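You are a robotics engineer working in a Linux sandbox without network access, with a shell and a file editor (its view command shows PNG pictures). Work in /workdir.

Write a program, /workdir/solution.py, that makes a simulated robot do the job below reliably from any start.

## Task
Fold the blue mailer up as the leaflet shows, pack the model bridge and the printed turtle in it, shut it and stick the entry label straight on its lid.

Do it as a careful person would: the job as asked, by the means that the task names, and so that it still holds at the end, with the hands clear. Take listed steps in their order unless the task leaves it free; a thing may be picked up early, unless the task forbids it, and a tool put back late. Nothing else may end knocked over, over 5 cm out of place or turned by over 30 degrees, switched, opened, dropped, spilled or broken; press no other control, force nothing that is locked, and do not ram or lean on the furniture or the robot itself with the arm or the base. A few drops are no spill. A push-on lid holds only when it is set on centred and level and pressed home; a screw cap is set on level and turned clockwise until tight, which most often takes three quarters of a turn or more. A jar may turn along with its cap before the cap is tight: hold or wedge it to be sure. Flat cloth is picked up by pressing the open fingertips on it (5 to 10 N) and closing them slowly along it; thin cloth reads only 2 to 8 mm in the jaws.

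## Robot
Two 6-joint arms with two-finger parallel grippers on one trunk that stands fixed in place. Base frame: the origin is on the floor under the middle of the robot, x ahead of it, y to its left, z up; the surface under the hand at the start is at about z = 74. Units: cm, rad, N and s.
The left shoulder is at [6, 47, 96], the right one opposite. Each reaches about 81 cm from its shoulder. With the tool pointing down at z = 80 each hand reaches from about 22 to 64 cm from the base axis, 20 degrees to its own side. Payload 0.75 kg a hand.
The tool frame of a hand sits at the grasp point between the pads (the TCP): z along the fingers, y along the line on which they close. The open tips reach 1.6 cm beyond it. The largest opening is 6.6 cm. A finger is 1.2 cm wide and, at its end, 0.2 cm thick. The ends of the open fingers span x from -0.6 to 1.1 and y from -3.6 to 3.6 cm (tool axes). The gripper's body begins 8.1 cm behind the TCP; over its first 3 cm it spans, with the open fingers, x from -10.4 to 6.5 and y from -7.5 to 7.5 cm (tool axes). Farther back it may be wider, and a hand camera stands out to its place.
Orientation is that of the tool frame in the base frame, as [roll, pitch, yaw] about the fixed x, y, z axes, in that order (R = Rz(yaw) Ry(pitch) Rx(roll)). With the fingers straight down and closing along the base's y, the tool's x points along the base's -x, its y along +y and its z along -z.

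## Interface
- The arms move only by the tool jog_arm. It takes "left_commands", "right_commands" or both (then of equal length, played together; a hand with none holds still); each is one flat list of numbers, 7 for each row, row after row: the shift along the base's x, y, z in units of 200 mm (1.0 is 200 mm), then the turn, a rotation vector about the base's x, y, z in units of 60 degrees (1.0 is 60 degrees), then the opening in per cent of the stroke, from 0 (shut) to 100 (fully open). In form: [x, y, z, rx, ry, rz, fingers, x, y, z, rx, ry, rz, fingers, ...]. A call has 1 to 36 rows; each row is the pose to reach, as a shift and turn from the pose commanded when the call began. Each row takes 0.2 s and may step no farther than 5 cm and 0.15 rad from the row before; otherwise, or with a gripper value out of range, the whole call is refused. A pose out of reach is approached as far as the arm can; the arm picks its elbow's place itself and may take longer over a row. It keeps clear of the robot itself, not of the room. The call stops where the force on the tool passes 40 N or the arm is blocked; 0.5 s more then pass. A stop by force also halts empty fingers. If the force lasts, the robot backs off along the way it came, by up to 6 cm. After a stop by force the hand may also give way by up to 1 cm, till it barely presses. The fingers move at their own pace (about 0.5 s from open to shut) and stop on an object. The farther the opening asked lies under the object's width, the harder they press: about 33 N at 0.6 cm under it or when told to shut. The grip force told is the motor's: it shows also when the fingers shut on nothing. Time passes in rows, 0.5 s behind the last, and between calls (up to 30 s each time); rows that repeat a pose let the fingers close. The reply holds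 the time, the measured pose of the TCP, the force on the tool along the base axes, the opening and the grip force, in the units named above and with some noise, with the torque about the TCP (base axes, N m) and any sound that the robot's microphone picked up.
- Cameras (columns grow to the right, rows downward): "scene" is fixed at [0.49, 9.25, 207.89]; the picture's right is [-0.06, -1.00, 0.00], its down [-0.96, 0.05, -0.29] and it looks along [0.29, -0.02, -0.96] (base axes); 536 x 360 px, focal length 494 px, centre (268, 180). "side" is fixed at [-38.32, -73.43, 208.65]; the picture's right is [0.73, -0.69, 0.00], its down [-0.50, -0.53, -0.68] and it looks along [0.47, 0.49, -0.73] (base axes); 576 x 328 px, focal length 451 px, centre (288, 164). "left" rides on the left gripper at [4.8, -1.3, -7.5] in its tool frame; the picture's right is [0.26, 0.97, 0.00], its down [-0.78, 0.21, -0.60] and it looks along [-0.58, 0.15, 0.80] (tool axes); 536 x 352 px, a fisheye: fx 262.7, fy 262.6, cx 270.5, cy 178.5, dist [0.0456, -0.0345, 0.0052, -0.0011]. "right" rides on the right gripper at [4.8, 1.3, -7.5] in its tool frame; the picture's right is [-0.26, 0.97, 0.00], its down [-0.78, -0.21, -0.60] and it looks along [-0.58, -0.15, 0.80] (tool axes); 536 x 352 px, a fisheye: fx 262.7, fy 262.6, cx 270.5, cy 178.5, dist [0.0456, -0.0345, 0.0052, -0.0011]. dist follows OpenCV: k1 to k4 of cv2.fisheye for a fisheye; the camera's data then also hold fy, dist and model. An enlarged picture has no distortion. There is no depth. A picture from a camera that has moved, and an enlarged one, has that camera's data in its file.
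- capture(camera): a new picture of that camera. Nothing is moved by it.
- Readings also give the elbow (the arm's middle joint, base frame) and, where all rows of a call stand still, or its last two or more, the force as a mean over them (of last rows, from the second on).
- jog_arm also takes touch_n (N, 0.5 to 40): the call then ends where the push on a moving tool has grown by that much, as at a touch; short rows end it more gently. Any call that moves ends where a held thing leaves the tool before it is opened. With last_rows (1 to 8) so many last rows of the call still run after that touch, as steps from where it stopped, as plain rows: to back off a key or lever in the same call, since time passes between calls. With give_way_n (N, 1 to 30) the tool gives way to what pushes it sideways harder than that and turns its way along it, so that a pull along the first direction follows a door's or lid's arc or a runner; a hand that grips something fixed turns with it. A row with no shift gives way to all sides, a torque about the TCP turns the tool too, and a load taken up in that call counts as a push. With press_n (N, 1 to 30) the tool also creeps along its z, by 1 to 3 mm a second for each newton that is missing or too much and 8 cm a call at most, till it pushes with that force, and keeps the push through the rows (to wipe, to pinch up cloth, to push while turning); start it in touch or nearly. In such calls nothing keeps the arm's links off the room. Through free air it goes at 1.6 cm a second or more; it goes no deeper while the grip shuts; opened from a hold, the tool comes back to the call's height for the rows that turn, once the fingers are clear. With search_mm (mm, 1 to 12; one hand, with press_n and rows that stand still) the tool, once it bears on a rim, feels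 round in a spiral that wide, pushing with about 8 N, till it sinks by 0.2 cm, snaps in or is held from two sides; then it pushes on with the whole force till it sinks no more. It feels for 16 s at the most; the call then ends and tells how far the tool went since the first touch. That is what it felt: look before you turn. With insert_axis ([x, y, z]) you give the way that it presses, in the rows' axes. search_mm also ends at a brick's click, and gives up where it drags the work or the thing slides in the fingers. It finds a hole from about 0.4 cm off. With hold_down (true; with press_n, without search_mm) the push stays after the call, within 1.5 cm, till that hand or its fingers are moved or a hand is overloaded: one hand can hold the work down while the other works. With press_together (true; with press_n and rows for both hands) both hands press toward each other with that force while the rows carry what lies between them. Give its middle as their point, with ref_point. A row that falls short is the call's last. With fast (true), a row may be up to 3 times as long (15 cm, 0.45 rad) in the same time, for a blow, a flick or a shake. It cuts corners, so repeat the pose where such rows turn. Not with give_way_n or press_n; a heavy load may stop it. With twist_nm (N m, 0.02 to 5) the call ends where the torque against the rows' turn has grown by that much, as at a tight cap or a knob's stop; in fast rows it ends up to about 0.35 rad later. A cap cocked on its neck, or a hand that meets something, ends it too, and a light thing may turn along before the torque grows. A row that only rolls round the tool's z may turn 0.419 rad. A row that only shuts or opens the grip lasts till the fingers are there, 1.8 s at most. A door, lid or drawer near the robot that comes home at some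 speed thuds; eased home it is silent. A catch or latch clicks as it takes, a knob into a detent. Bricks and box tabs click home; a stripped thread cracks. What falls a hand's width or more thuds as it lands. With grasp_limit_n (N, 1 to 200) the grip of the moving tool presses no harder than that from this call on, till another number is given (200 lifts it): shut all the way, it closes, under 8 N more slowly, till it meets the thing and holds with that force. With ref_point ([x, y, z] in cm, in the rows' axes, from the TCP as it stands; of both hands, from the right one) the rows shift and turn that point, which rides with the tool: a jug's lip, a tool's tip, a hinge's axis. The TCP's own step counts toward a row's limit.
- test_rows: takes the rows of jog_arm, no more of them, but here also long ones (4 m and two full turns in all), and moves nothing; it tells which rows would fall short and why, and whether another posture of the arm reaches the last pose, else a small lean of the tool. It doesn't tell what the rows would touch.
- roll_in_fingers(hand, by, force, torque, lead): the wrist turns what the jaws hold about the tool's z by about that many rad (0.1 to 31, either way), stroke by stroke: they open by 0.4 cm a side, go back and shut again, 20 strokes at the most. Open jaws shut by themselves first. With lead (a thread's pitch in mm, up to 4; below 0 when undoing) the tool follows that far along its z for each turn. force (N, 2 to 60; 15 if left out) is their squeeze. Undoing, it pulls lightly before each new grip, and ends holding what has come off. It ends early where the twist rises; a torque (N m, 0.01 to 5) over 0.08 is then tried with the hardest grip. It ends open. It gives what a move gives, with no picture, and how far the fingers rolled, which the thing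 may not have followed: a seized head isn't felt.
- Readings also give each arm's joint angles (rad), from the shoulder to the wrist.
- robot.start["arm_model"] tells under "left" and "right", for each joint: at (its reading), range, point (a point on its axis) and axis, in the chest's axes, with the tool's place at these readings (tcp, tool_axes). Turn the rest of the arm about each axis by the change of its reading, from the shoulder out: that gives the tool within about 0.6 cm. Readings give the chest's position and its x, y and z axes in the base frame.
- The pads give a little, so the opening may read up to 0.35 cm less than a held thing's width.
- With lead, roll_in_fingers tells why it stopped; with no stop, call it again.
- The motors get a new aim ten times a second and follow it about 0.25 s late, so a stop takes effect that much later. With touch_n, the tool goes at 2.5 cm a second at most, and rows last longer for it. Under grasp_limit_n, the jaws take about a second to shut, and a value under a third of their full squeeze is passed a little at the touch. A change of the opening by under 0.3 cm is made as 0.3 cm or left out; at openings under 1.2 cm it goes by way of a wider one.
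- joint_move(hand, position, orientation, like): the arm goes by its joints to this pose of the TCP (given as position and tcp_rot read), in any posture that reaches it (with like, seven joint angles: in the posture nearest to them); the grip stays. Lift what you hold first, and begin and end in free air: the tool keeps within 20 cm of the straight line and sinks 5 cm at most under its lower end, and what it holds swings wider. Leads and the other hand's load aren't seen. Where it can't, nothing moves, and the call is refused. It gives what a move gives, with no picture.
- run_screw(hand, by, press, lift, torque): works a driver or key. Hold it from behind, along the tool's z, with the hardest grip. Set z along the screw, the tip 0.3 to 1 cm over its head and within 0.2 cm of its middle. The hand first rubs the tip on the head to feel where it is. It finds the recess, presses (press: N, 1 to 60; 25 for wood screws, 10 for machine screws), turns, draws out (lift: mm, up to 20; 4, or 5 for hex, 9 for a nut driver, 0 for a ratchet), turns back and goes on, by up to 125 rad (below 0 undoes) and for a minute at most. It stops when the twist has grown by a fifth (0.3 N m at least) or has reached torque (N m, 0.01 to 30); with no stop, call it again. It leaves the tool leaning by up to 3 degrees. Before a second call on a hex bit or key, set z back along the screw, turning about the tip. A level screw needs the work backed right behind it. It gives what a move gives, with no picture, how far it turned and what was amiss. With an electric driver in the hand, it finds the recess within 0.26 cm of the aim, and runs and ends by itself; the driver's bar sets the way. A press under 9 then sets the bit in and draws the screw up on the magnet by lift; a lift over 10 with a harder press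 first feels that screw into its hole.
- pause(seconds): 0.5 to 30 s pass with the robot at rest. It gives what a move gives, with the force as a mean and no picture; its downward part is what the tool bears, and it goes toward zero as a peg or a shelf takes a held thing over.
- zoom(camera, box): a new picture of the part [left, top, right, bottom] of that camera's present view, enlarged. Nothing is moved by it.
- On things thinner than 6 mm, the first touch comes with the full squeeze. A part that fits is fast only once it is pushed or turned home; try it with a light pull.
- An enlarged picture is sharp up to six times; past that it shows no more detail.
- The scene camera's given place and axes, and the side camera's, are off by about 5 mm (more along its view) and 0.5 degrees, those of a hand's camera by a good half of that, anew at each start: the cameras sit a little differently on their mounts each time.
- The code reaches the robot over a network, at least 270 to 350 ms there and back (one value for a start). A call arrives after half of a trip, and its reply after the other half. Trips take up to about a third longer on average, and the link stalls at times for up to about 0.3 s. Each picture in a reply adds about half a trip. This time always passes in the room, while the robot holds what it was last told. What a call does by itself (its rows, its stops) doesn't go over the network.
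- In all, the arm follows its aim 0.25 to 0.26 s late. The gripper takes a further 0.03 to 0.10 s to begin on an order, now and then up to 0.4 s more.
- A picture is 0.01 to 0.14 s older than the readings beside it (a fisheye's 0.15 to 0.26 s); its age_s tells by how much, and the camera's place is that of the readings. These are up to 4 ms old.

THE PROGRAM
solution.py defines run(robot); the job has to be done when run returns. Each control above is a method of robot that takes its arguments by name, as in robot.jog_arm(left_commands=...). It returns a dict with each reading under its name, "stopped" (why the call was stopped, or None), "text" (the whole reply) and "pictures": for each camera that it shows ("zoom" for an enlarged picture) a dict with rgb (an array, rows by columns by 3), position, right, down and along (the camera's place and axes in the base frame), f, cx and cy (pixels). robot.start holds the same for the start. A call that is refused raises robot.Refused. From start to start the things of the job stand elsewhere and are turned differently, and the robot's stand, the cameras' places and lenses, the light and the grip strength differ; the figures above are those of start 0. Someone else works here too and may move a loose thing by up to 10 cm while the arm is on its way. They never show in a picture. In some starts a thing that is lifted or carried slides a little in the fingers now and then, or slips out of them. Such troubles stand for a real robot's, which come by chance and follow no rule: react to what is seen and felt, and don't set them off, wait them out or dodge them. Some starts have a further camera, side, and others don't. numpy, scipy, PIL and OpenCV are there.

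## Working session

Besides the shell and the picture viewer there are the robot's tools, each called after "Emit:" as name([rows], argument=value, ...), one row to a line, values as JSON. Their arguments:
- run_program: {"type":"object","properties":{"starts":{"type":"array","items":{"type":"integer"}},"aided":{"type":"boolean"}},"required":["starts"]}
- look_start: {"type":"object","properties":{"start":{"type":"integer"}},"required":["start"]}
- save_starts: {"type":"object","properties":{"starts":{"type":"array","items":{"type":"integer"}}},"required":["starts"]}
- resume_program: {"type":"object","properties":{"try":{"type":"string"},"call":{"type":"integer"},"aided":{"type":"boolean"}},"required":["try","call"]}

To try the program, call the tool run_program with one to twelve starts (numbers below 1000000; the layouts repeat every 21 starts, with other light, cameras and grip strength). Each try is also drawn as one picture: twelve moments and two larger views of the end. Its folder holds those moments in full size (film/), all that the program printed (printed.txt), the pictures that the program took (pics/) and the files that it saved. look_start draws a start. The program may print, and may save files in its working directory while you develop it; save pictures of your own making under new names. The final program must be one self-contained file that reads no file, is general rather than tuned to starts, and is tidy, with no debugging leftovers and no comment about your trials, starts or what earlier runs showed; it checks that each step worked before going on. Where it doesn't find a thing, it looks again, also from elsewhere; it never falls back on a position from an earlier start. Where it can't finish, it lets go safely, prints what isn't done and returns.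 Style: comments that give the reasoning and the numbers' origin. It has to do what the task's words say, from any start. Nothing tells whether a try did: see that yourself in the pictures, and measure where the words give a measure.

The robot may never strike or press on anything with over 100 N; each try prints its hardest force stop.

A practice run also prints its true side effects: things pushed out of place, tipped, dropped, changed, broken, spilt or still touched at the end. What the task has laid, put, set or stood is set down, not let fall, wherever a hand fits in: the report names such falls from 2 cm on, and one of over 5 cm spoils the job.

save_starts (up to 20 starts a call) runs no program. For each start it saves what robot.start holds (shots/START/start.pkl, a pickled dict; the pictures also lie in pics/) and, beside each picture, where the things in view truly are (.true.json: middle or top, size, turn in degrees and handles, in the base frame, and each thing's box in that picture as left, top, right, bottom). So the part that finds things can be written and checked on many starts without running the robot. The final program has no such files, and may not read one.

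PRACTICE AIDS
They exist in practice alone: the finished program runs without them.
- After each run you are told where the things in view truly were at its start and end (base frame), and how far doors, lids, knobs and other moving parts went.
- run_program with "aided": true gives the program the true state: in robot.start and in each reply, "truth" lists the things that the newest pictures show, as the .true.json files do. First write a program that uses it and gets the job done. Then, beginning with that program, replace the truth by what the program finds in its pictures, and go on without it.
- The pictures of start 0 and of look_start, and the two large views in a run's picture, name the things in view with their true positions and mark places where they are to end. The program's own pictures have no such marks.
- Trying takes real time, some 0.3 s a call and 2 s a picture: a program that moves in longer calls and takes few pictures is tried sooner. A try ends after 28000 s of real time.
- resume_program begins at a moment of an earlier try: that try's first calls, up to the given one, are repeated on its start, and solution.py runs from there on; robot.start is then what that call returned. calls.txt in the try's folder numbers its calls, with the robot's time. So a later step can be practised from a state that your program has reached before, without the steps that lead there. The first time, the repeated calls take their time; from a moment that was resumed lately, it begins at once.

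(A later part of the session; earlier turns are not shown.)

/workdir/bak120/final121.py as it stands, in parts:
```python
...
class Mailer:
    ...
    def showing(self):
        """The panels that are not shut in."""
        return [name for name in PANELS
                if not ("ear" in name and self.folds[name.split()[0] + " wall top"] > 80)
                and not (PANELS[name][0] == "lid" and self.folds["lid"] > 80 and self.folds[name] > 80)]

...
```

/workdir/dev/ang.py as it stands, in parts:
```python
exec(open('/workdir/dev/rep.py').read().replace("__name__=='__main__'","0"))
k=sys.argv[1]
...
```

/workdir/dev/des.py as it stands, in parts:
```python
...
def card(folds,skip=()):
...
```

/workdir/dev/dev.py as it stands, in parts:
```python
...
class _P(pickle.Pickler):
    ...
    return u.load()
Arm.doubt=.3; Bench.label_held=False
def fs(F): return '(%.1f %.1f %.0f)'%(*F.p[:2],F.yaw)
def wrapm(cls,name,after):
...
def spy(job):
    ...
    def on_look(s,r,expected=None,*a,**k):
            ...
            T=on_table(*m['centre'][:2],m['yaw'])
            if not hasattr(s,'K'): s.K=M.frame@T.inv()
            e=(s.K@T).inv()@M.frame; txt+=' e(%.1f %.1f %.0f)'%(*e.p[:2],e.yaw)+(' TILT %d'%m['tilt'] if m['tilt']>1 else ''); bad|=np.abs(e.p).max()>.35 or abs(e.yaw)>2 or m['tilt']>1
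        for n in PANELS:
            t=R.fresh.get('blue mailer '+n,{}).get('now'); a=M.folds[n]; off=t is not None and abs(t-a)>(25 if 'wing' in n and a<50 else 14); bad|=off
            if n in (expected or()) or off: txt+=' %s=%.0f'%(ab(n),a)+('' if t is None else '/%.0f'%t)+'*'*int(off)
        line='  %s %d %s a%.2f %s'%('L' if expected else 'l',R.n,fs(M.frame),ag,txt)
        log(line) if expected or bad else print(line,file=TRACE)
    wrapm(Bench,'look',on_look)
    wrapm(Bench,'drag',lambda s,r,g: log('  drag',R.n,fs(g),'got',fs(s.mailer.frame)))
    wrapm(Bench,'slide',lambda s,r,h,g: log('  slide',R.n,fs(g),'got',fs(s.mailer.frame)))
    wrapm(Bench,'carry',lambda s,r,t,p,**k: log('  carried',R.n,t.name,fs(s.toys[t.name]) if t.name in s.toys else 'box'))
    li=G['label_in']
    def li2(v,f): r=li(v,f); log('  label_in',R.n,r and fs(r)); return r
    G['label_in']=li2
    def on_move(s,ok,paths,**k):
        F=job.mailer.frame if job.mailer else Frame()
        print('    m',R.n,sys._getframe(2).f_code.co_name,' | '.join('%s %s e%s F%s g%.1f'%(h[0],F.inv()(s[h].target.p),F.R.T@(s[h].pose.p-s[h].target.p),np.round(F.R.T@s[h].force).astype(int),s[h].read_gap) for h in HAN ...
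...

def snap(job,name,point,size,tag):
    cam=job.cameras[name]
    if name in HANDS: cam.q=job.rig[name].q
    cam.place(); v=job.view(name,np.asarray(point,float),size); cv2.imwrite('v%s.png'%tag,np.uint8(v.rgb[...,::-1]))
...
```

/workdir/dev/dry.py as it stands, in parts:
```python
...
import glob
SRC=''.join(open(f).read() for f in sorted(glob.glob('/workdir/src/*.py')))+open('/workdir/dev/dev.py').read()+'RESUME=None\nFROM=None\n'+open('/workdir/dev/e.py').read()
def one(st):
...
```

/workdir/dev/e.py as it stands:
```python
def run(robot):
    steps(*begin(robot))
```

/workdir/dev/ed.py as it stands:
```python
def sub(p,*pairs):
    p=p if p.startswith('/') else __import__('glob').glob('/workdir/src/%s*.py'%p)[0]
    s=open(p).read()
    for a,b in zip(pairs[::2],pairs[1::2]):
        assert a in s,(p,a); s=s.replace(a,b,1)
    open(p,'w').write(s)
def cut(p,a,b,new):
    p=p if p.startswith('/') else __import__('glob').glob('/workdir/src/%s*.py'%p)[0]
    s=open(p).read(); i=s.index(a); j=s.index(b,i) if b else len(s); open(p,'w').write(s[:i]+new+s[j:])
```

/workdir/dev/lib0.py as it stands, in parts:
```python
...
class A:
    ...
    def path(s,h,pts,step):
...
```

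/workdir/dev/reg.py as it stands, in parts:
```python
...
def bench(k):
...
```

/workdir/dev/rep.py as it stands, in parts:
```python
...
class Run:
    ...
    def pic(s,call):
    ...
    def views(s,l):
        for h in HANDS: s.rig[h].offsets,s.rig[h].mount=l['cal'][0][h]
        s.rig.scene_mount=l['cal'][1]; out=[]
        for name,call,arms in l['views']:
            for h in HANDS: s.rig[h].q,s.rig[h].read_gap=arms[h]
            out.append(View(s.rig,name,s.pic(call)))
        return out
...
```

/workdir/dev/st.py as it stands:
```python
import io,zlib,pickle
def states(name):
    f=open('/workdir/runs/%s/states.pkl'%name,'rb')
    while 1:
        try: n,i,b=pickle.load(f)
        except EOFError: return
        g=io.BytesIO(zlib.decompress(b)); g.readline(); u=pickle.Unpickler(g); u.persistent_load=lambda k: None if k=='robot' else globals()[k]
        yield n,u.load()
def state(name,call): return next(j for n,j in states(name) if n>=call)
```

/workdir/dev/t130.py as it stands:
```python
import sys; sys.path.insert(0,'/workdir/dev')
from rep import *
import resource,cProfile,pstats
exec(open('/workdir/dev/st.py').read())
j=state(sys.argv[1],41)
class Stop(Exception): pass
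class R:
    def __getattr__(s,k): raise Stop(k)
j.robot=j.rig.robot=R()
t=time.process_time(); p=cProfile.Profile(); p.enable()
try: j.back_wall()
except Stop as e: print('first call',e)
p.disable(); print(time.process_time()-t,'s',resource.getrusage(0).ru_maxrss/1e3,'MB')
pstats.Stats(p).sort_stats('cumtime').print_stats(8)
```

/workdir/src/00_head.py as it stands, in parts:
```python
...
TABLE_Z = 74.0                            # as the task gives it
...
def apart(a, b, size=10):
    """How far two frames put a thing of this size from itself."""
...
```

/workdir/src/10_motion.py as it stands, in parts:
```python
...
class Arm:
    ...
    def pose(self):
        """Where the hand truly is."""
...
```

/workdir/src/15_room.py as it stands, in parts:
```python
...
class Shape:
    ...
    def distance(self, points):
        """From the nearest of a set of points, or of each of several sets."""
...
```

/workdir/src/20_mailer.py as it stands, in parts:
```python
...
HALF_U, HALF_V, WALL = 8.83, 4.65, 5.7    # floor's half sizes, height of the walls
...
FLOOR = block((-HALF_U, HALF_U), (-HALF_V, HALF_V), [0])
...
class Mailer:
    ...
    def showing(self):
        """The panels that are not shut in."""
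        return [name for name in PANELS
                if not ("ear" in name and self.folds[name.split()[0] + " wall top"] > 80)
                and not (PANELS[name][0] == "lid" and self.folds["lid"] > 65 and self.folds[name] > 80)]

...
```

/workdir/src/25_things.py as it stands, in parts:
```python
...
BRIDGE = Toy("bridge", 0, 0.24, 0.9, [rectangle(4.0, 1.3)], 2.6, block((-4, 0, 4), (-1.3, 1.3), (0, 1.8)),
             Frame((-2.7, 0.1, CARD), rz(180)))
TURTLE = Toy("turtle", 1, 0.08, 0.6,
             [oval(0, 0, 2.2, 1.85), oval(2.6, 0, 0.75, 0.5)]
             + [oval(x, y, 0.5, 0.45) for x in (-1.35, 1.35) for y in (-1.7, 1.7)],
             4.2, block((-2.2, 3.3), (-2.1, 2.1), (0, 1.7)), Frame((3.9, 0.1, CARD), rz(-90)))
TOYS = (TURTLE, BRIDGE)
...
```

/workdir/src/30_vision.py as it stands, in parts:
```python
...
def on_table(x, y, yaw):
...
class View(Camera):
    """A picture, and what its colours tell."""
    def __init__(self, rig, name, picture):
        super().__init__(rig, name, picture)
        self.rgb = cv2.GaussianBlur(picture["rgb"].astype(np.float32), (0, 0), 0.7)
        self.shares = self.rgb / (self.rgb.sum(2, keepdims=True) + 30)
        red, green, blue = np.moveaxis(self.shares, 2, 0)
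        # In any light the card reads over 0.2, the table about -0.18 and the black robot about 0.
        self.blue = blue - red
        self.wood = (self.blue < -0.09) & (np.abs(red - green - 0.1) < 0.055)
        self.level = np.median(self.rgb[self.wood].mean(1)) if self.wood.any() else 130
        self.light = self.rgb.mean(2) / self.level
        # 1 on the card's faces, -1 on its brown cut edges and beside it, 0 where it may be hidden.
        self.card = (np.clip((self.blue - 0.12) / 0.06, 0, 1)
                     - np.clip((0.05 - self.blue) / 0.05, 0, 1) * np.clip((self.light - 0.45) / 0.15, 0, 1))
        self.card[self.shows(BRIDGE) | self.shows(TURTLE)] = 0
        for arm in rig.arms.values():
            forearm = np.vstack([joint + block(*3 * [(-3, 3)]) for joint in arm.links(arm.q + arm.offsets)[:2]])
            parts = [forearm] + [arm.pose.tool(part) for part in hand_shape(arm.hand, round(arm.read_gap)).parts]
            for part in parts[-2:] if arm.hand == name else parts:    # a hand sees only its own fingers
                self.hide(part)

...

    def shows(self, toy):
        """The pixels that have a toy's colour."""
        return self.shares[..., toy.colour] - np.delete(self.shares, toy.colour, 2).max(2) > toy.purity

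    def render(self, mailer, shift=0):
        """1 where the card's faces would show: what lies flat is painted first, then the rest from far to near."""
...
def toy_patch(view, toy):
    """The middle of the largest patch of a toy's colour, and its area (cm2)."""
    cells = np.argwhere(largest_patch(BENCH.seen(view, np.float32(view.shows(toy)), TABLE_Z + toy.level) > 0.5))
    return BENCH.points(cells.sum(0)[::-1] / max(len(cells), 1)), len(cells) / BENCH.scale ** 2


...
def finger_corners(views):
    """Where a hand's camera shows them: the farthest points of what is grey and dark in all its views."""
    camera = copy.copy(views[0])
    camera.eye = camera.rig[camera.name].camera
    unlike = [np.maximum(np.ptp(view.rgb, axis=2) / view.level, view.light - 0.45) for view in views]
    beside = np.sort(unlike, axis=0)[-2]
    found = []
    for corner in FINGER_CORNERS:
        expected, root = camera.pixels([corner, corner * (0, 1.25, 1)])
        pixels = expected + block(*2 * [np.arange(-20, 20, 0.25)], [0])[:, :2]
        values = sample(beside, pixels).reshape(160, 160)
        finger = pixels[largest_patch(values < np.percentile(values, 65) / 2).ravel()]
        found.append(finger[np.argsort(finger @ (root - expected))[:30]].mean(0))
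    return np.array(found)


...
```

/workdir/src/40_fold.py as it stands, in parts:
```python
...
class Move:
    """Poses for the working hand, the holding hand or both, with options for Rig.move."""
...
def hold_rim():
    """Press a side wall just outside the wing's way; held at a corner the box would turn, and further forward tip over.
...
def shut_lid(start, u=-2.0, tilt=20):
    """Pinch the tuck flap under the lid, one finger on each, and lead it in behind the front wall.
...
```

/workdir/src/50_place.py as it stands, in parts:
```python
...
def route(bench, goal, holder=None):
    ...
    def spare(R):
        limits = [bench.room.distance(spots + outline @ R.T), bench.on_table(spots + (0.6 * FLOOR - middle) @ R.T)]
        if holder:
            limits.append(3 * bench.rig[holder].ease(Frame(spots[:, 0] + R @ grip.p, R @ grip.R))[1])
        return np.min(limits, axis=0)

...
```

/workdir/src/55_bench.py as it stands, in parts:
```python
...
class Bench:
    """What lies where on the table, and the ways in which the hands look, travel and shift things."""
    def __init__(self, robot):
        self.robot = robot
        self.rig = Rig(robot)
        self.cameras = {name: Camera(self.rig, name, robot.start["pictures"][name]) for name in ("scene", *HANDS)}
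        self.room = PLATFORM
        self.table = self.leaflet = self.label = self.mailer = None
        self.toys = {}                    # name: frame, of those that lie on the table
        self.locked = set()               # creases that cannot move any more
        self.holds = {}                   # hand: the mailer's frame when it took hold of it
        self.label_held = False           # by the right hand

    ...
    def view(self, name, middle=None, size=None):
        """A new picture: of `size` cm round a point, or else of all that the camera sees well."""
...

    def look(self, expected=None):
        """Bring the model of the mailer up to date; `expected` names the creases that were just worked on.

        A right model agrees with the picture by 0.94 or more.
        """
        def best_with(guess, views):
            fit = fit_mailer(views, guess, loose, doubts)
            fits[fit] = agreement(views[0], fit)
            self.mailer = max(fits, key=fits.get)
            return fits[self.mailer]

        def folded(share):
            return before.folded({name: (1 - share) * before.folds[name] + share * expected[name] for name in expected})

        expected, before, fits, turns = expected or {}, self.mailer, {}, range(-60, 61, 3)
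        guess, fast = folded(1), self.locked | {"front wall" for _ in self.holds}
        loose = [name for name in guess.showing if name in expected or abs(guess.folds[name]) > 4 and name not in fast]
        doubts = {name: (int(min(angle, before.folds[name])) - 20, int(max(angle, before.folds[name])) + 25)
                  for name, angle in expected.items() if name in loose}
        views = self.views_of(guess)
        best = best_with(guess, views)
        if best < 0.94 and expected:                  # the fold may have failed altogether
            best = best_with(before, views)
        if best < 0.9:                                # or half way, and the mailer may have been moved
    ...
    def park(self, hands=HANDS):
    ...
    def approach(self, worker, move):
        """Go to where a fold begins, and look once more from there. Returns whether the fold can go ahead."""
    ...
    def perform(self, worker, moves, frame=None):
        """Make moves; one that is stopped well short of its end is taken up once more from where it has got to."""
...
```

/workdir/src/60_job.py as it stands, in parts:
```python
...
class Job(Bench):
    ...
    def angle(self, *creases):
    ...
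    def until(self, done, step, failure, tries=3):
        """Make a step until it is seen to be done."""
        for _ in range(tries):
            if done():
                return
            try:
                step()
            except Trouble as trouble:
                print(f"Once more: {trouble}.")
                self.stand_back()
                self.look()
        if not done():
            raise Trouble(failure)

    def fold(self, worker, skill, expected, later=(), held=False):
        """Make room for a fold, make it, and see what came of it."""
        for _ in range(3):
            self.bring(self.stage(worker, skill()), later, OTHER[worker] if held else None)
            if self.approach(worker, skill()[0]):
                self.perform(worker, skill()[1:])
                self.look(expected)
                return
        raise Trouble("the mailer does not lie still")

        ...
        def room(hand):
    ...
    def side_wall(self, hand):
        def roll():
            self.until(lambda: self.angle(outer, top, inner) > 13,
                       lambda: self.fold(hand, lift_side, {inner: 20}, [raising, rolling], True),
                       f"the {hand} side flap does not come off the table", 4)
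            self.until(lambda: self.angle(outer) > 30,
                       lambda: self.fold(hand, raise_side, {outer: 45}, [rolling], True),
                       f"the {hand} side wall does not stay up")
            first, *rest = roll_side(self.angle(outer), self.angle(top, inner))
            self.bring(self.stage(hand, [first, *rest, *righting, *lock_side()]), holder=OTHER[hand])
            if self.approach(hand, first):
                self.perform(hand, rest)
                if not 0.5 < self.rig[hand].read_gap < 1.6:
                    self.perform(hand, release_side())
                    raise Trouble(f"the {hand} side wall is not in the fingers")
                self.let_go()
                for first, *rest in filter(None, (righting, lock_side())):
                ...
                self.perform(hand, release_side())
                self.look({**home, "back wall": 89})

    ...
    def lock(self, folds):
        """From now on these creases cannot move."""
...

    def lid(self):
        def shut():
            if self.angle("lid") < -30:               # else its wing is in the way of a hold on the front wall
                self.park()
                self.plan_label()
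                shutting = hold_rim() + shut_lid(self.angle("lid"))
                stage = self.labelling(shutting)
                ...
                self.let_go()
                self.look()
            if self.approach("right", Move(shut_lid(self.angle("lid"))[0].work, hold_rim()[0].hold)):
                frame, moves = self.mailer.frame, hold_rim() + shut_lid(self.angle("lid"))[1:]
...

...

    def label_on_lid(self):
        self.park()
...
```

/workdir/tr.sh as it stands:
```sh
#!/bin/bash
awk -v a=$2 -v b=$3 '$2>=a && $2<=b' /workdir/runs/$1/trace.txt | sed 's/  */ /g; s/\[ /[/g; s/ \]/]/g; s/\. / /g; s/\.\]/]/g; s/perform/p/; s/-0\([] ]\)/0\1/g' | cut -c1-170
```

```bash
cd /workdir; export OMP_NUM_THREADS=1
for d in runs/123_start*; do echo -n "${d#*start}:"; ./tr.sh ${d#runs/} 0 9999 | grep -E '6\.2\].*r \[-2 -5\.7 6\.1\]' | sed 's/.*r \[-2 -5.7 6.1\]//; s/ F.*//' | tr '\n' ';'; grep -E '^  [lL] ' $d/trace.txt | grep -B1 -E 'L .*tf=88' | sed 's/.*[0-9] (\([^)]*\)) a.*/ \1/' | tr '\n' '>'; echo; done
python3 - <<'E'
import sys; sys.path.insert(0,'dev')
from ed import *
sub('20','self.folds["lid"] > 65 and','self.folds["lid"] > 80 and')
sub('50','''        limits = [bench.room.distance(spots + outline @ R.T), bench.on_table(spots + (0.6 * FLOOR - middle) @ R.T)]
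''','''        limits = [np.concatenate([bench.room.distance(row + outline @ R.T) for row in np.split(spots, counts[0])]),
                  bench.on_table(spots + (0.6 * FLOOR - middle) @ R.T)]
''')
sub('30','''        self.rgb = cv2.GaussianBlur(picture["rgb"].astype(np.float32), (0, 0), 0.7)
        self.shares = self.rgb / (self.rgb.sum(2, keepdims=True) + 30)
        red, green, blue = np.moveaxis(self.shares, 2, 0)
''','''        rgb = cv2.GaussianBlur(picture["rgb"].astype(np.float32), (0, 0), 0.7)
        red, green, blue = shares = np.moveaxis(rgb, 2, 0) / (rgb.sum(2) + 30)
''',
'''        self.level = np.median(self.rgb[self.wood].mean(1)) if self.wood.any() else 130
        self.light = self.rgb.mean(2) / self.level
''','''        level = np.median(rgb[self.wood].mean(1)) if self.wood.any() else 130
        self.light, self.tint = rgb.mean(2) / level, np.ptp(rgb, axis=2) / level
        self.toys = {toy.name: shares[toy.colour] - np.delete(shares, toy.colour, 0).max(0) > toy.purity
                     for toy in TOYS}
''',
'self.card[self.shows(BRIDGE) | self.shows(TURTLE)] = 0','self.card[self.toys["bridge"] | self.toys["turtle"]] = 0',
'''    def shows(self, toy):
        """The pixels that have a toy's colour."""
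        return self.shares[..., toy.colour] - np.delete(self.shares, toy.colour, 2).max(2) > toy.purity

''','',
'view.shows(toy)','view.toys[toy.name]','view.shows(toy)','view.toys[toy.name]',
'''    unlike = [np.maximum(np.ptp(view.rgb, axis=2) / view.level, view.light - 0.45) for view in views]
    beside = np.sort(unlike, axis=0)[-2]
''','''    beside = np.sort([np.maximum(view.tint, view.light - 0.45) for view in views], axis=0)[-2]
''')
cut('60','            if self.approach("right", Move(shut_lid(','    def label_on_lid','''            first, *pressing, release, leave = shut_lid(min(self.angle("lid"), 80))
            if self.approach("right", Move(first.work, hold_rim()[0].hold)):
                frame = self.mailer.frame
                self.perform("right", hold_rim() + pressing)
                pressed_home = self.rig["right"].pose.p[2] < TABLE_Z + WALL + 0.8
                self.perform("right", [release, leave])
                self.park(["right"])                  # the left hand stays to look from the side
                self.look({"lid": 91, "tuck flap": 88})
                # Pictures hardly tell a lid ajar; but one that was pressed home stays there, or springs far open.
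                if pressed_home and apart(frame, self.mailer.frame) < 1.5 and self.angle("lid") > 70:
                    self.lock({"lid": 91})

        self.until(lambda: "lid" in self.locked, shut, "the lid does not stay shut", 4)

''')
sub('/workdir/dev/rep.py','out.append(View(s.rig,name,s.pic(call)))','p=s.pic(call); out.append(View(s.rig,name,p)); out[-1].rgb=p["rgb"]')
sub('/workdir/dev/dev.py','def snap(','wrapm(View,"__init__",lambda s,r,rig,name,p: setattr(s,"rgb",p["rgb"]))\ndef snap(')
E
grep -n 'shows(\|\.rgb\|\.shares\|view\.level' src/*.py; awk 'length>120' src/*.py; python3 dev/t130.py 123_start130 | head -2
```

```text
127: e[0.4 -0.1 -0.2]; 37.3 -0.2 -99> 37.5 -0.0 -99>
128: e[0.5 -0.1 -0.3]; 38.3 -1.5 -100> 38.3 -1.4 -100>
129: e[0.4 -0.1 -0.3]; 39.0 -4.4 -89> 38.9 -4.4 -89>
130:
131: e[0.4 -0.1 -0.4]; 33.0 4.6 -115> 33.2 4.8 -116>
132: e[0.3 -0.1 -0.3]; 38.4 -6.1 -91> 38.3 -6.0 -91>
133: e[0.4 -0.2 -0.1]; 39.4 -1.9 -109> 39.6 -1.7 -109>
134: e[0.3 -0.1 -0.4]; 34.3 -1.7 -91> 34.2 -1.7 -91>
135: e[0.3 -0.3 -0.5]; 39.4 -4.6 -90> 39.3 -4.5 -90>
136: e[0.3 0 -0.2]; 38.1 -3.2 -95> 38.1 -3.1 -96>
140: e[0.3 -0.2 -0.4]; 38.6 -4.4 -90> 38.5 -4.5 -90>
147: e[0.4 -0.4 -0.3]; 37.7 -1.7 -100> 37.7 -1.6 -100>
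first call zoom
6.495111395 s 119.112 MB
```

```bash
cd /workdir; export OMP_NUM_THREADS=1; python3 - <<'E'
import sys; sys.path.insert(0,'dev')
from ed import *
sub('60','''    def lid(self):
        def shut():
''','''    def lid(self):
        def moves():
            return shut_lid(min(self.angle("lid"), 80))

        def shut():
''',
'shutting = hold_rim() + shut_lid(self.angle("lid"))','shutting = hold_rim() + moves()',
'''            first, *pressing, release, leave = shut_lid(min(self.angle("lid"), 80))
            if self.approach("right", Move(first.work, hold_rim()[0].hold)):
                frame = self.mailer.frame
''','''            if self.approach("right", Move(moves()[0].work, hold_rim()[0].hold)):
                _, *pressing, release, leave = moves()
                frame, self.expected = self.mailer.frame, {"lid": 91, "tuck flap": 88}
''',
'self.look({"lid": 91, "tuck flap": 88})','self.look()',
'''                self.perform(worker, skill()[1:])
                self.look(expected)
''','''                self.expected = expected
                self.perform(worker, skill()[1:])
                self.look()
''',
'''            if self.approach(hand, first):
                self.perform(hand, rest)
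''','''            if self.approach(hand, first):
                self.expected = {**home, "back wall": 89}
                self.perform(hand, rest)
''','self.look({**home, "back wall": 89})','self.look()')
sub('55','''        self.holds = {}  ''','''        self.expected = {}                # crease: angle, of those worked on since the last look
        self.holds = {}  ''',
'''    def look(self, expected=None):
        """Bring the model of the mailer up to date; `expected` names the creases that were just worked on.

        A right model agrees with the picture by 0.94 or more.
        """
''','''    def look(self):
        """Bring the model of the mailer up to date. A right model agrees with the picture by 0.94 or more."""
''',
'''        expected, before, fits, turns = expected or {}, self.mailer, {}, range(-60, 61, 3)
''','''        expected, self.expected = self.expected, {}
        before, fits, turns = self.mailer, {}, range(-60, 61, 3)
''')
sub('/workdir/dev/dev.py',"    wrapm(Bench,'look',on_look)\n","    oldlook=Bench.look\n    def look2(s): e=s.expected; oldlook(s); on_look(s,None,e)\n    Bench.look=look2\n","Bench.label_held=False","Bench.label_held=False; Bench.expected={}")
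E
grep -n 'look(.[^)]' src/*.py | grep -v 'look()' ; awk 'length>120' src/*.py; cat dryall.sh; ./dryall.sh 4 14
```

```text
src/55_bench.py:100:    def look(self):
#!/bin/bash
cd /workdir; export OMP_NUM_THREADS=1
L=${@:-$(seq 0 20)}
[ -z "$SHOW" ] && echo $L | tr ' ' '\n' | xargs -P 2 -I{} sh -c 'python3 dev/dry.py {} > /tmp/dry_{}.txt 2>&1'
for s in $L; do f=/tmp/dry_$s.txt; echo "$s: d$(grep -c ' drag' $f) s$(grep -c '  slide' $f) c$(grep -c carried $f) r$(grep -c 'Once more' $f) $(tail -1 $f | cut -c1-200 | sed 's/== 14: /OK /') $(grep 'Once more' $f | head -1 | cut -c18-)"; done
4: d3 s4 c3 r0 OK call 512, 1140 s sim, 71 real 
14: d2 s8 c3 r0 OK call 511, 1140 s sim, 84 real 
```

```bash
cd /workdir
rm -rf bak124; cp -r src bak124; ./mk.sh final; cp solution.py bak124/final.txt; python3 -m pyflakes solution.py 2>&1 | head; wc -l solution.py; df -h . | tail -1
```

```text
python3.13: No module named pyflakes
2349 solution.py
/dev/vda        252G   15G   67G  18% /
```

Emit:
run_program(starts=[148,149,150,151,152,153,154,155,156,157,158,159])

```text
start 148: the program ran to its end; ended at 1285 s after 539 calls; force stops 0; side effects: none; picture: runs/124_start148/film.png
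truly, at the start (base frame, cm): blue mailer middle [43.6, 2.9, 74.1], turned 15.0 degrees; model bridge middle [54.3, 33.3, 74.9], turned -18.0 degrees; blue mailer inside top [43.5, 3.3, 74.3], turned 15.0 degrees; printed turtle middle [37.1, 40.2, 74.8], turned -168.0 degrees; entry label middle [49.6, -11.8, 81.5], turned -110.0 degrees; blue mailer tuck flap middle [38.1, 24.1, 74.1], turned to -0.0 degrees (shut 90.0, open 0.0); blue mailer left inner wall middle [26.2, -1.6, 74.1], turned to -0.0 degrees (shut 90.0, open 0.0); blue mailer right lid wing middle [49.3, 19.7, 74.1], turned to 0.0 degrees (shut 90.0, open 0.0); blue mailer left wall top middle [29.2, -0.8, 74.1], turned to -0.0 degrees (shut 90.0, open 0.0); blue mailer left front ear middle [35.3, -6.8, 74.1], turned to -0.0 degrees (shut 90.0, open 0.0); blue mailer left outer wall middle [32.3, 0.0, 74.1], turned to -0.0 degrees (shut 90.0, open 0.0); blue mailer lid middle [39.9, 17.3, 74.1], turned to -0.0 degrees (shut 90.0, open 0.0); blue mailer left back ear middle [31.6, 7.4, 74.1], turned to 0.0 degrees (shut 90.0, open 0.0); blue mailer left lid wing middle [30.5, 14.8, 74.1], turned to 0.0 degrees (shut 90.0, open 0.0); blue mailer front wall middle [45.5, -4.3, 74.1], turned to 0.0 degrees (shut 90.0, open 0.0); blue mailer right back ear middle [51.9, 12.7, 74.1], turned to 0.0 degrees (shut 90.0, open 0.0)
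truly, at the end (base frame, cm): blue mailer middle [36.8, 0.5, 74.1], turned -101.0 degrees; model bridge middle [37.1, 3.3, 75.2], turned 79.0 degrees; blue mailer inside top [37.2, 0.4, 74.3], turned -101.0 degrees; printed turtle middle [35.6, -2.9, 75.1], turned 168.0 degrees; entry label middle [36.3, -1.2, 79.8], turned -101.0 degrees
truly, parts that move: blue mailer tuck flap turns from 90 (shut) to 0 (open) degrees: -0 at the start, -0.1 to 125.4 on the way, 88 at the end; blue mailer left inner wall turns from 90 (shut) to 0 (open) degrees: -0 at the start, -0 to 110.5 on the way, 87.4 at the end; blue mailer right lid wing turns from 90 (shut) to 0 (open) degrees: 0 at the start, -7.4 to 152.3 on the way, 90.1 at the end; blue mailer left wall top turns from 90 (shut) to 0 (open) degrees: -0 at the start, -0.1 to 98.6 on the way, 91.9 at the end; blue mailer left front ear turns from 90 (shut) to 0 (open) degrees: -0 at the start, -13.2 to 159.5 on the way, 89.4 at the end; blue mailer left outer wall turns from 90 (shut) to 0 (open) degrees: -0 at the start, -0 to 90.4 on the way, 89.5 at the end; blue mailer lid turns from 90 (shut) to 0 (open) degrees: -0 at the start, -99.2 to 91.5 on the way, 91.5 at the end; blue mailer left back ear turns from 90 (shut) to 0 (open) degrees: 0 at the start, -77.4 to 154 on the way, 89.4 at the end
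The mailer is folded, packed, shut and labelled.

start 149: the program ran to its end; ended at 1240 s after 501 calls; force stops 0; side effects: none; picture: runs/124_start149/film.png
truly, at the start (base frame, cm): blue mailer middle [39.9, -11.1, 74.1], turned -96.0 degrees; model bridge middle [57.7, 14.9, 74.9], turned -53.0 degrees; blue mailer inside top [40.3, -11.2, 74.3], turned -96.0 degrees; printed turtle middle [26.2, 13.3, 74.8], turned -51.0 degrees; entry label middle [46.4, -38.1, 81.5], turned -69.0 degrees; blue mailer left front ear middle [33.8, 0.1, 74.1], turned to -0.0 degrees (shut 90.0, open 0.0); blue mailer left wall top middle [41.6, 3.7, 74.1], turned to -0.0 degrees (shut 90.0, open 0.0); blue mailer left outer wall middle [41.2, 0.5, 74.1], turned to -0.0 degrees (shut 90.0, open 0.0); blue mailer left inner wall middle [41.9, 6.8, 74.1], turned to -0.0 degrees (shut 90.0, open 0.0); blue mailer right front ear middle [31.5, -20.7, 74.1], turned to -0.0 degrees (shut 90.0, open 0.0); blue mailer front wall middle [32.5, -10.3, 74.1], turned to 0.0 degrees (shut 90.0, open 0.0); blue mailer right outer wall middle [38.6, -22.7, 74.1], turned to -0.0 degrees (shut 90.0, open 0.0); blue mailer right wall top middle [38.3, -25.9, 74.1], turned to -0.0 degrees (shut 90.0, open 0.0); blue mailer right inner wall middle [37.9, -29.0, 74.1], turned to -0.0 degrees (shut 90.0, open 0.0); blue mailer left back ear middle [48.4, -1.5, 74.1], turned to 0.0 degrees (shut 90.0, open 0.0); blue mailer right back ear middle [46.0, -22.4, 74.1], turned to 0.0 degrees (shut 90.0, open 0.0)
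truly, at the end (base frame, cm): blue mailer middle [38.2, -1.9, 74.1], turned -101.0 degrees; model bridge middle [38.9, 0.5, 75.2], turned 79.0 degrees; blue mailer inside top [38.6, -2.0, 74.3], turned -101.0 degrees; printed turtle middle [38.4, -5.8, 75.1], turned -12.0 degrees; entry label middle [37.8, -3.5, 79.8], turned -101.0 degrees; label feeder middle [50.9, -36.3, 77.7], turned -69.0 degrees; blue mailer right wall top middle [36.6, -10.3, 79.9], turned to 90.1 degrees (shut 90.0, open 0.0)
truly, parts that move: blue mailer left front ear turns from 90 (shut) to 0 (open) degrees: -0 at the start, -27.8 to 154.6 on the way, 89.4 at the end; blue mailer left wall top turns from 90 (shut) to 0 (open) degrees: -0 at the start, -0.1 to 98.1 on the way, 92.7 at the end; blue mailer left outer wall turns from 90 (shut) to 0 (open) degrees: -0 at the start, -0 to 90.4 on the way, 89.5 at the end; blue mailer left inner wall turns from 90 (shut) to 0 (open) degrees: -0 at the start, -0 to 110.5 on the way, 86.5 at the end; blue mailer right front ear turns from 90 (shut) to 0 (open) degrees: -0 at the start, -27.8 to 158 on the way, 89.4 at the end; blue mailer front wall turns from 90 (shut) to 0 (open) degrees: 0 at the start, 0 to 148.4 on the way, 89.1 at the end; blue mailer right outer wall turns from 90 (shut) to 0 (open) degrees: -0 at the start, -0 to 90.5 on the way, 89.5 at the end; blue mailer right wall top turns from 90 (shut) to 0 (open) degrees: -0 at the start, -0.2 to 91.8 on the way, 90.1 at the end
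The mailer is folded, packed, shut and labelled.

start 150: the program ran to its end; ended at 1318 s after 515 calls; force stops 0; side effects: none; picture: runs/124_start150/film.png
truly, at the start (base frame, cm): blue mailer middle [35.5, 7.8, 74.1], turned -142.0 degrees; model bridge middle [29.6, 33.8, 74.9], turned -147.0 degrees; blue mailer inside top [35.7, 7.5, 74.3], turned -142.0 degrees; printed turtle middle [44.0, 40.8, 74.8], turned 110.0 degrees; entry label middle [37.4, -26.1, 81.5], turned -115.0 degrees; blue mailer left front ear middle [39.1, 20.1, 74.1], turned to -0.0 degrees (shut 90.0, open 0.0); blue mailer right outer wall middle [26.3, 0.5, 74.1], turned to -0.0 degrees (shut 90.0, open 0.0); blue mailer right wall top middle [23.8, -1.5, 74.1], turned to -0.0 degrees (shut 90.0, open 0.0); blue mailer right back ear middle [31.8, -4.5, 74.1], turned to 0.0 degrees (shut 90.0, open 0.0); blue mailer left wall top middle [47.1, 17.0, 74.1], turned to -0.0 degrees (shut 90.0, open 0.0); blue mailer right inner wall middle [21.4, -3.4, 74.1], turned to -0.0 degrees (shut 90.0, open 0.0); blue mailer left outer wall middle [44.6, 15.1, 74.1], turned to -0.0 degrees (shut 90.0, open 0.0); blue mailer left inner wall middle [49.5, 19.0, 74.1], turned to -0.0 degrees (shut 90.0, open 0.0); blue mailer front wall middle [30.8, 13.6, 74.1], turned to 0.0 degrees (shut 90.0, open 0.0); blue mailer right front ear middle [22.7, 7.0, 74.1], turned to -0.0 degrees (shut 90.0, open 0.0); blue mailer back wall middle [40.1, 1.9, 74.1], turned to -0.0 degrees (shut 90.0, open 0.0)
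truly, at the end (base frame, cm): blue mailer middle [39.2, -4.1, 74.1], turned -89.0 degrees; model bridge middle [39.1, -1.1, 75.2], turned 91.0 degrees; blue mailer inside top [39.6, -4.1, 74.3], turned -89.0 degrees; printed turtle middle [39.8, -7.6, 75.1], turned -2.0 degrees; entry label middle [38.9, -6.0, 79.8], turned -89.0 degrees; label feeder middle [41.7, -28.2, 77.7], turned -115.0 degrees; blue mailer right wall top middle [39.2, -12.6, 79.8], turned to 91.3 degrees (shut 90.0, open 0.0); blue mailer right front ear middle [36.5, -12.6, 76.9], turned to 89.4 degrees (shut 90.0, open 0.0); blue mailer right outer wall middle [39.2, -12.9, 77.0], turned to 89.5 degrees (shut 90.0, open 0.0); blue mailer right inner wall middle [39.2, -12.2, 77.1], turned to 88.0 degrees (shut 90.0, open 0.0); blue mailer right lid wing middle [39.4, -11.8, 77.6], turned to 90.1 degrees (shut 90.0, open 0.0)
truly, parts that move: blue mailer left front ear turns from 90 (shut) to 0 (open) degrees: -0 at the start, -24.7 to 159.5 on the way, 89.4 at the end; blue mailer right outer wall turns from 90 (shut) to 0 (open) degrees: -0 at the start, -0 to 90.5 on the way, 89.5 at the end; blue mailer right wall top turns from 90 (shut) to 0 (open) degrees: -0 at the start, -0.1 to 93.3 on the way, 91.3 at the end; blue mailer right back ear turns from 90 (shut) to 0 (open) degrees: 0 at the start, -76.6 to 157.9 on the way, 89.4 at the end; blue mailer left wall top turns from 90 (shut) to 0 (open) degrees: -0 at the start, -0.1 to 98.6 on the way, 92 at the end; blue mailer right inner wall turns from 90 (shut) to 0 (open) degrees: -0 at the start, -0 to 110 on the way, 88 at the end; blue mailer left outer wall turns from 90 (shut) to 0 (open) degrees: -0 at the start, -0.1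 to 90.4 on the way, 89.5 at the end; blue mailer left inner wall turns from 90 (shut) to 0 (open) degrees: -0 at the start, -0 to 110.4 on the way, 87.2 at the end
The mailer is folded, packed, shut and labelled.

start 151: the program ran to its end; ended at 1227 s after 515 calls; force stops 0; side effects: none; picture: runs/124_start151/film.png
truly, at the start (base frame, cm): blue mailer middle [45.4, 3.9, 74.1], turned 81.0 degrees; model bridge middle [53.3, 28.5, 74.9], turned 171.0 degrees; blue mailer inside top [45.1, 4.0, 74.3], turned 81.0 degrees; printed turtle middle [45.9, 39.2, 74.8], turned 91.0 degrees; entry label middle [47.4, -31.0, 81.5], turned -101.0 degrees; blue mailer left back ear middle [36.5, -5.3, 74.1], turned to 0.0 degrees (shut 90.0, open 0.0); blue mailer left lid wing middle [29.3, -3.3, 74.1], turned to 0.0 degrees (shut 90.0, open 0.0); blue mailer left inner wall middle [42.6, -13.8, 74.1], turned to -0.0 degrees (shut 90.0, open 0.0); blue mailer left wall top middle [43.1, -10.8, 74.1], turned to -0.0 degrees (shut 90.0, open 0.0); blue mailer left outer wall middle [43.6, -7.6, 74.1], turned to -0.0 degrees (shut 90.0, open 0.0); blue mailer back wall middle [38.0, 5.1, 74.1], turned to -0.0 degrees (shut 90.0, open 0.0); blue mailer lid middle [30.8, 6.3, 74.1], turned to -0.0 degrees (shut 90.0, open 0.0); blue mailer right lid wing middle [32.4, 15.9, 74.1], turned to 0.0 degrees (shut 90.0, open 0.0); blue mailer left front ear middle [51.0, -7.6, 74.1], turned to -0.0 degrees (shut 90.0, open 0.0); blue mailer right back ear middle [39.9, 15.5, 74.1], turned to 0.0 degrees (shut 90.0, open 0.0); blue mailer tuck flap middle [23.9, 7.4, 74.1], turned to -0.0 degrees (shut 90.0, open 0.0)
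truly, at the end (base frame, cm): blue mailer middle [38.7, -1.9, 74.1], turned -100.0 degrees; model bridge middle [39.1, 1.0, 75.2], turned -99.0 degrees; blue mailer inside top [39.0, -2.0, 74.3], turned -100.0 degrees; printed turtle middle [37.5, -5.3, 75.1], turned 169.0 degrees; entry label middle [38.4, -3.5, 79.8], turned -101.0 degrees; label feeder middle [52.1, -31.9, 77.7], turned -101.0 degrees; blue mailer right wall top middle [37.1, -10.3, 79.8], turned to 91.9 degrees (shut 90.0, open 0.0)
truly, parts that move: blue mailer left back ear turns from 90 (shut) to 0 (open) degrees: 0 at the start, -77.4 to 157.6 on the way, 89.4 at the end; blue mailer left lid wing turns from 90 (shut) to 0 (open) degrees: 0 at the start, 0 to 152.4 on the way, 90.1 at the end; blue mailer left inner wall turns from 90 (shut) to 0 (open) degrees: -0 at the start, -0 to 110.8 on the way, 86.4 at the end; blue mailer left wall top turns from 90 (shut) to 0 (open) degrees: -0 at the start, -0.1 to 97.9 on the way, 92.9 at the end; blue mailer left outer wall turns from 90 (shut) to 0 (open) degrees: -0 at the start, -0 to 90.4 on the way, 89.5 at the end; blue mailer back wall turns from 90 (shut) to 0 (open) degrees: -0 at the start, -0 to 160.6 on the way, 91.3 at the end; blue mailer lid turns from 90 (shut) to 0 (open) degrees: -0 at the start, -99.2 to 91.5 on the way, 91.5 at the end; blue mailer right lid wing turns from 90 (shut) to 0 (open) degrees: 0 at the start, -6.5 to 156.3 on the way, 93.1 at the end
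The mailer is folded, packed, shut and labelled.

start 152: the program ran to its end; ended at 1529 s after 639 calls; force stops 0; side effects: none; picture: runs/124_start152/film.png
truly, at the start (base frame, cm): blue mailer middle [38.4, 15.2, 74.1], turned 102.0 degrees; model bridge middle [47.6, 39.3, 74.9], turned 4.0 degrees; blue mailer inside top [38.0, 15.1, 74.3], turned 102.0 degrees; printed turtle middle [21.9, 32.7, 74.8], turned -99.0 degrees; entry label middle [43.3, -12.6, 81.5], turned -79.0 degrees; blue mailer left lid wing middle [25.8, 2.6, 74.1], turned to 0.0 degrees (shut 90.0, open 0.0); blue mailer left back ear middle [33.3, 3.4, 74.1], turned to 0.0 degrees (shut 90.0, open 0.0); blue mailer right inner wall middle [34.7, 32.8, 74.1], turned to -0.0 degrees (shut 90.0, open 0.0); blue mailer right wall top middle [35.3, 29.7, 74.1], turned to -0.0 degrees (shut 90.0, open 0.0); blue mailer left wall top middle [41.4, 0.6, 74.1], turned to -0.0 degrees (shut 90.0, open 0.0); blue mailer left outer wall middle [40.7, 3.7, 74.1], turned to -0.0 degrees (shut 90.0, open 0.0); blue mailer left inner wall middle [42.0, -2.4, 74.1], turned to -0.0 degrees (shut 90.0, open 0.0); blue mailer lid middle [23.8, 12.1, 74.1], turned to -0.0 degrees (shut 90.0, open 0.0); blue mailer right outer wall middle [36.0, 26.6, 74.1], turned to -0.0 degrees (shut 90.0, open 0.0); blue mailer right front ear middle [43.4, 26.9, 74.1], turned to -0.0 degrees (shut 90.0, open 0.0); blue mailer back wall middle [31.0, 13.6, 74.1], turned to -0.0 degrees (shut 90.0, open 0.0)
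truly, at the end (base frame, cm): blue mailer middle [33.9, 2.4, 74.1], turned -70.0 degrees; model bridge middle [32.5, 5.3, 75.2], turned 111.0 degrees; blue mailer inside top [34.3, 2.5, 74.3], turned -70.0 degrees; printed turtle middle [35.6, -1.2, 75.1], turned 19.0 degrees; entry label middle [34.6, 0.8, 79.8], turned -71.0 degrees; blue mailer left wall top middle [31.0, 10.4, 79.9], turned to 88.9 degrees (shut 90.0, open 0.0); blue mailer left back ear middle [33.4, 11.3, 76.8], turned to 89.4 degrees (shut 90.0, open 0.0); blue mailer left outer wall middle [30.9, 10.7, 77.0], turned to 89.5 degrees (shut 90.0, open 0.0); blue mailer left inner wall middle [31.1, 10.1, 77.1], turned to 90.3 degrees (shut 90.0, open 0.0)
truly, parts that move: blue mailer left lid wing turns from 90 (shut) to 0 (open) degrees: 0 at the start, 0 to 150.1 on the way, 88.9 at the end; blue mailer left back ear turns from 90 (shut) to 0 (open) degrees: 0 at the start, -77.2 to 152.6 on the way, 89.4 at the end; blue mailer right inner wall turns from 90 (shut) to 0 (open) degrees: -0 at the start, -0 to 110.8 on the way, 88.5 at the end; blue mailer right wall top turns from 90 (shut) to 0 (open) degrees: -0 at the start, -0.1 to 92.4 on the way, 90.8 at the end; blue mailer left wall top turns from 90 (shut) to 0 (open) degrees: -0 at the start, -0.1 to 91.7 on the way, 88.9 at the end; blue mailer left outer wall turns from 90 (shut) to 0 (open) degrees: -0 at the start, -0.1 to 90.5 on the way, 89.5 at the end; blue mailer left inner wall turns from 90 (shut) to 0 (open) degrees: -0 at the start, -0 to 131.6 on the way, 90.3 at the end; blue mailer lid turns from 90 (shut) to 0 (open) degrees: -0 at the start, -98.1 to 91.5 on the way, 91.5 at the end
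Once more: the turtle is not in the fingers.
The mailer is folded, packed, shut and labelled.

start 153: the program ran to its end; ended at 1215 s after 489 calls; force stops 0; side effects: none; picture: runs/124_start153/film.png
truly, at the start (base frame, cm): blue mailer middle [24.8, 0.6, 74.1], turned -90.0 degrees; model bridge middle [27.5, 27.4, 74.9], turned -2.0 degrees; blue mailer inside top [25.2, 0.6, 74.3], turned -90.0 degrees; printed turtle middle [38.5, 21.4, 74.8], turned 166.0 degrees; entry label middle [38.9, -32.6, 81.5], turned -86.0 degrees; blue mailer right back ear middle [32.2, -9.9, 74.1], turned to 0.0 degrees (shut 90.0, open 0.0); blue mailer right lid wing middle [39.7, -9.1, 74.1], turned to 0.0 degrees (shut 90.0, open 0.0); blue mailer right outer wall middle [24.8, -11.1, 74.1], turned to -0.0 degrees (shut 90.0, open 0.0); blue mailer right wall top middle [24.9, -14.3, 74.1], turned to -0.0 degrees (shut 90.0, open 0.0); blue mailer right inner wall middle [24.9, -17.4, 74.1], turned to -0.0 degrees (shut 90.0, open 0.0); blue mailer left inner wall middle [24.7, 18.6, 74.1], turned to -0.0 degrees (shut 90.0, open 0.0); blue mailer left back ear middle [32.1, 11.1, 74.1], turned to 0.0 degrees (shut 90.0, open 0.0); blue mailer back wall middle [32.3, 0.6, 74.1], turned to -0.0 degrees (shut 90.0, open 0.0); blue mailer left wall top middle [24.7, 15.5, 74.1], turned to -0.0 degrees (shut 90.0, open 0.0); blue mailer left lid wing middle [39.5, 10.4, 74.1], turned to 0.0 degrees (shut 90.0, open 0.0); blue mailer lid middle [39.6, 0.7, 74.1], turned to -0.0 degrees (shut 90.0, open 0.0)
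truly, at the end (base frame, cm): blue mailer middle [38.3, -5.9, 74.1], turned -90.0 degrees; model bridge middle [38.4, -3.0, 75.2], turned -90.0 degrees; blue mailer inside top [38.7, -5.9, 74.3], turned -90.0 degrees; printed turtle middle [38.0, -9.7, 75.1], turned 180.0 degrees; entry label middle [37.9, -7.6, 79.9], turned -90.0 degrees; label feeder middle [43.7, -32.2, 77.7], turned -86.0 degrees; blue mailer right wall top middle [38.2, -14.4, 79.8], turned to 94.2 degrees (shut 90.0, open 0.0); blue mailer right front ear middle [35.5, -14.4, 76.9], turned to 89.4 degrees (shut 90.0, open 0.0); blue mailer right outer wall middle [38.2, -14.8, 77.0], turned to 89.5 degrees (shut 90.0, open 0.0); blue mailer right inner wall middle [38.2, -14.1, 77.0], turned to 85.1 degrees (shut 90.0, open 0.0); blue mailer right lid wing middle [38.4, -13.6, 77.6], turned to 90.2 degrees (shut 90.0, open 0.0); blue mailer right back ear middle [40.8, -14.4, 76.8], turned to 89.4 degrees (shut 90.0, open 0.0)
truly, parts that move: blue mailer right back ear turns from 90 (shut) to 0 (open) degrees: 0 at the start, -77.2 to 161.3 on the way, 89.4 at the end; blue mailer right lid wing turns from 90 (shut) to 0 (open) degrees: 0 at the start, -7.5 to 151.5 on the way, 90.2 at the end; blue mailer right outer wall turns from 90 (shut) to 0 (open) degrees: -0 at the start, -0 to 90.5 on the way, 89.5 at the end; blue mailer right wall top turns from 90 (shut) to 0 (open) degrees: -0 at the start, -0.2 to 94.2 on the way, 94.2 at the end; blue mailer right inner wall turns from 90 (shut) to 0 (open) degrees: -0 at the start, -0 to 109.8 on the way, 85.1 at the end; blue mailer left inner wall turns from 90 (shut) to 0 (open) degrees: -0 at the start, -0 to 110.4 on the way, 87.7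 at the end; blue mailer left back ear turns from 90 (shut) to 0 (open) degrees: 0 at the start, -76.5 to 154.9 on the way, 89.4 at the end; blue mailer back wall turns from 90 (shut) to 0 (open) degrees: -0 at the start, -0 to 160.6 on the way, 91.3 at the end
The mailer is folded, packed, shut and labelled.

start 154: the program ran to its end; ended at 1346 s after 528 calls; force stops 0; side effects: none; picture: runs/124_start154/film.png
truly, at the start (base frame, cm): blue mailer middle [26.9, 1.6, 74.1], turned -100.0 degrees; model bridge middle [47.2, 17.5, 74.9], turned -147.0 degrees; blue mailer inside top [27.3, 1.5, 74.3], turned -100.0 degrees; printed turtle middle [47.4, 34.8, 74.8], turned 142.0 degrees; entry label middle [30.9, -26.4, 81.5], turned -70.0 degrees; blue mailer right outer wall middle [24.8, -9.9, 74.1], turned to -0.0 degrees (shut 90.0, open 0.0); blue mailer right wall top middle [24.2, -13.0, 74.1], turned to -0.0 degrees (shut 90.0, open 0.0); blue mailer right back ear middle [32.2, -10.0, 74.1], turned to 0.0 degrees (shut 90.0, open 0.0); blue mailer right inner wall middle [23.7, -16.1, 74.1], turned to -0.0 degrees (shut 90.0, open 0.0); label feeder middle [35.4, -24.7, 77.7], turned -70.0 degrees; blue mailer right front ear middle [17.8, -7.4, 74.1], turned to -0.0 degrees (shut 90.0, open 0.0); blue mailer left inner wall middle [30.0, 19.3, 74.1], turned to -0.0 degrees (shut 90.0, open 0.0); blue mailer right lid wing middle [39.7, -10.6, 74.1], turned to 0.0 degrees (shut 90.0, open 0.0); blue mailer back wall middle [34.3, 0.3, 74.1], turned to -0.0 degrees (shut 90.0, open 0.0); blue mailer left wall top middle [29.5, 16.3, 74.1], turned to -0.0 degrees (shut 90.0, open 0.0); blue mailer front wall middle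 [19.5, 2.9, 74.1], turned to 0.0 degrees (shut 90.0, open 0.0)
truly, at the end (base frame, cm): blue mailer middle [40.4, -1.2, 74.1], turned -104.0 degrees; model bridge middle [41.2, 1.5, 75.2], turned 76.0 degrees; blue mailer inside top [40.8, -1.3, 74.3], turned -104.0 degrees; printed turtle middle [40.2, -5.0, 75.1], turned -15.0 degrees; entry label middle [39.8, -2.9, 79.8], turned -104.0 degrees; label feeder middle [35.4, -24.7, 77.7], turned -69.0 degrees
truly, parts that move: blue mailer right outer wall turns from 90 (shut) to 0 (open) degrees: -0 at the start, -0 to 90.5 on the way, 89.5 at the end; blue mailer right wall top turns from 90 (shut) to 0 (open) degrees: -0 at the start, -0.2 to 90.4 on the way, 88.7 at the end; blue mailer right back ear turns from 90 (shut) to 0 (open) degrees: 0 at the start, -77.9 to 162.6 on the way, 89.4 at the end; blue mailer right inner wall turns from 90 (shut) to 0 (open) degrees: -0 at the start, -0 to 110.7 on the way, 90.6 at the end; blue mailer right front ear turns from 90 (shut) to 0 (open) degrees: -0 at the start, -24.7 to 157.3 on the way, 89.4 at the end; blue mailer left inner wall turns from 90 (shut) to 0 (open) degrees: -0 at the start, -0 to 132.1 on the way, 88.6 at the end; blue mailer right lid wing turns from 90 (shut) to 0 (open) degrees: 0 at the start, -7.5 to 151.1 on the way, 90 at the end; blue mailer back wall turns from 90 (shut) to 0 (open) degrees: -0 at the start, -0.1 to 160.8 on the way, 91.3 at the end
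The mailer is folded, packed, shut and labelled.

start 155: the program ran to its end; ended at 1313 s after 535 calls; force stops 0; side effects: none; picture: runs/124_start155/film.png
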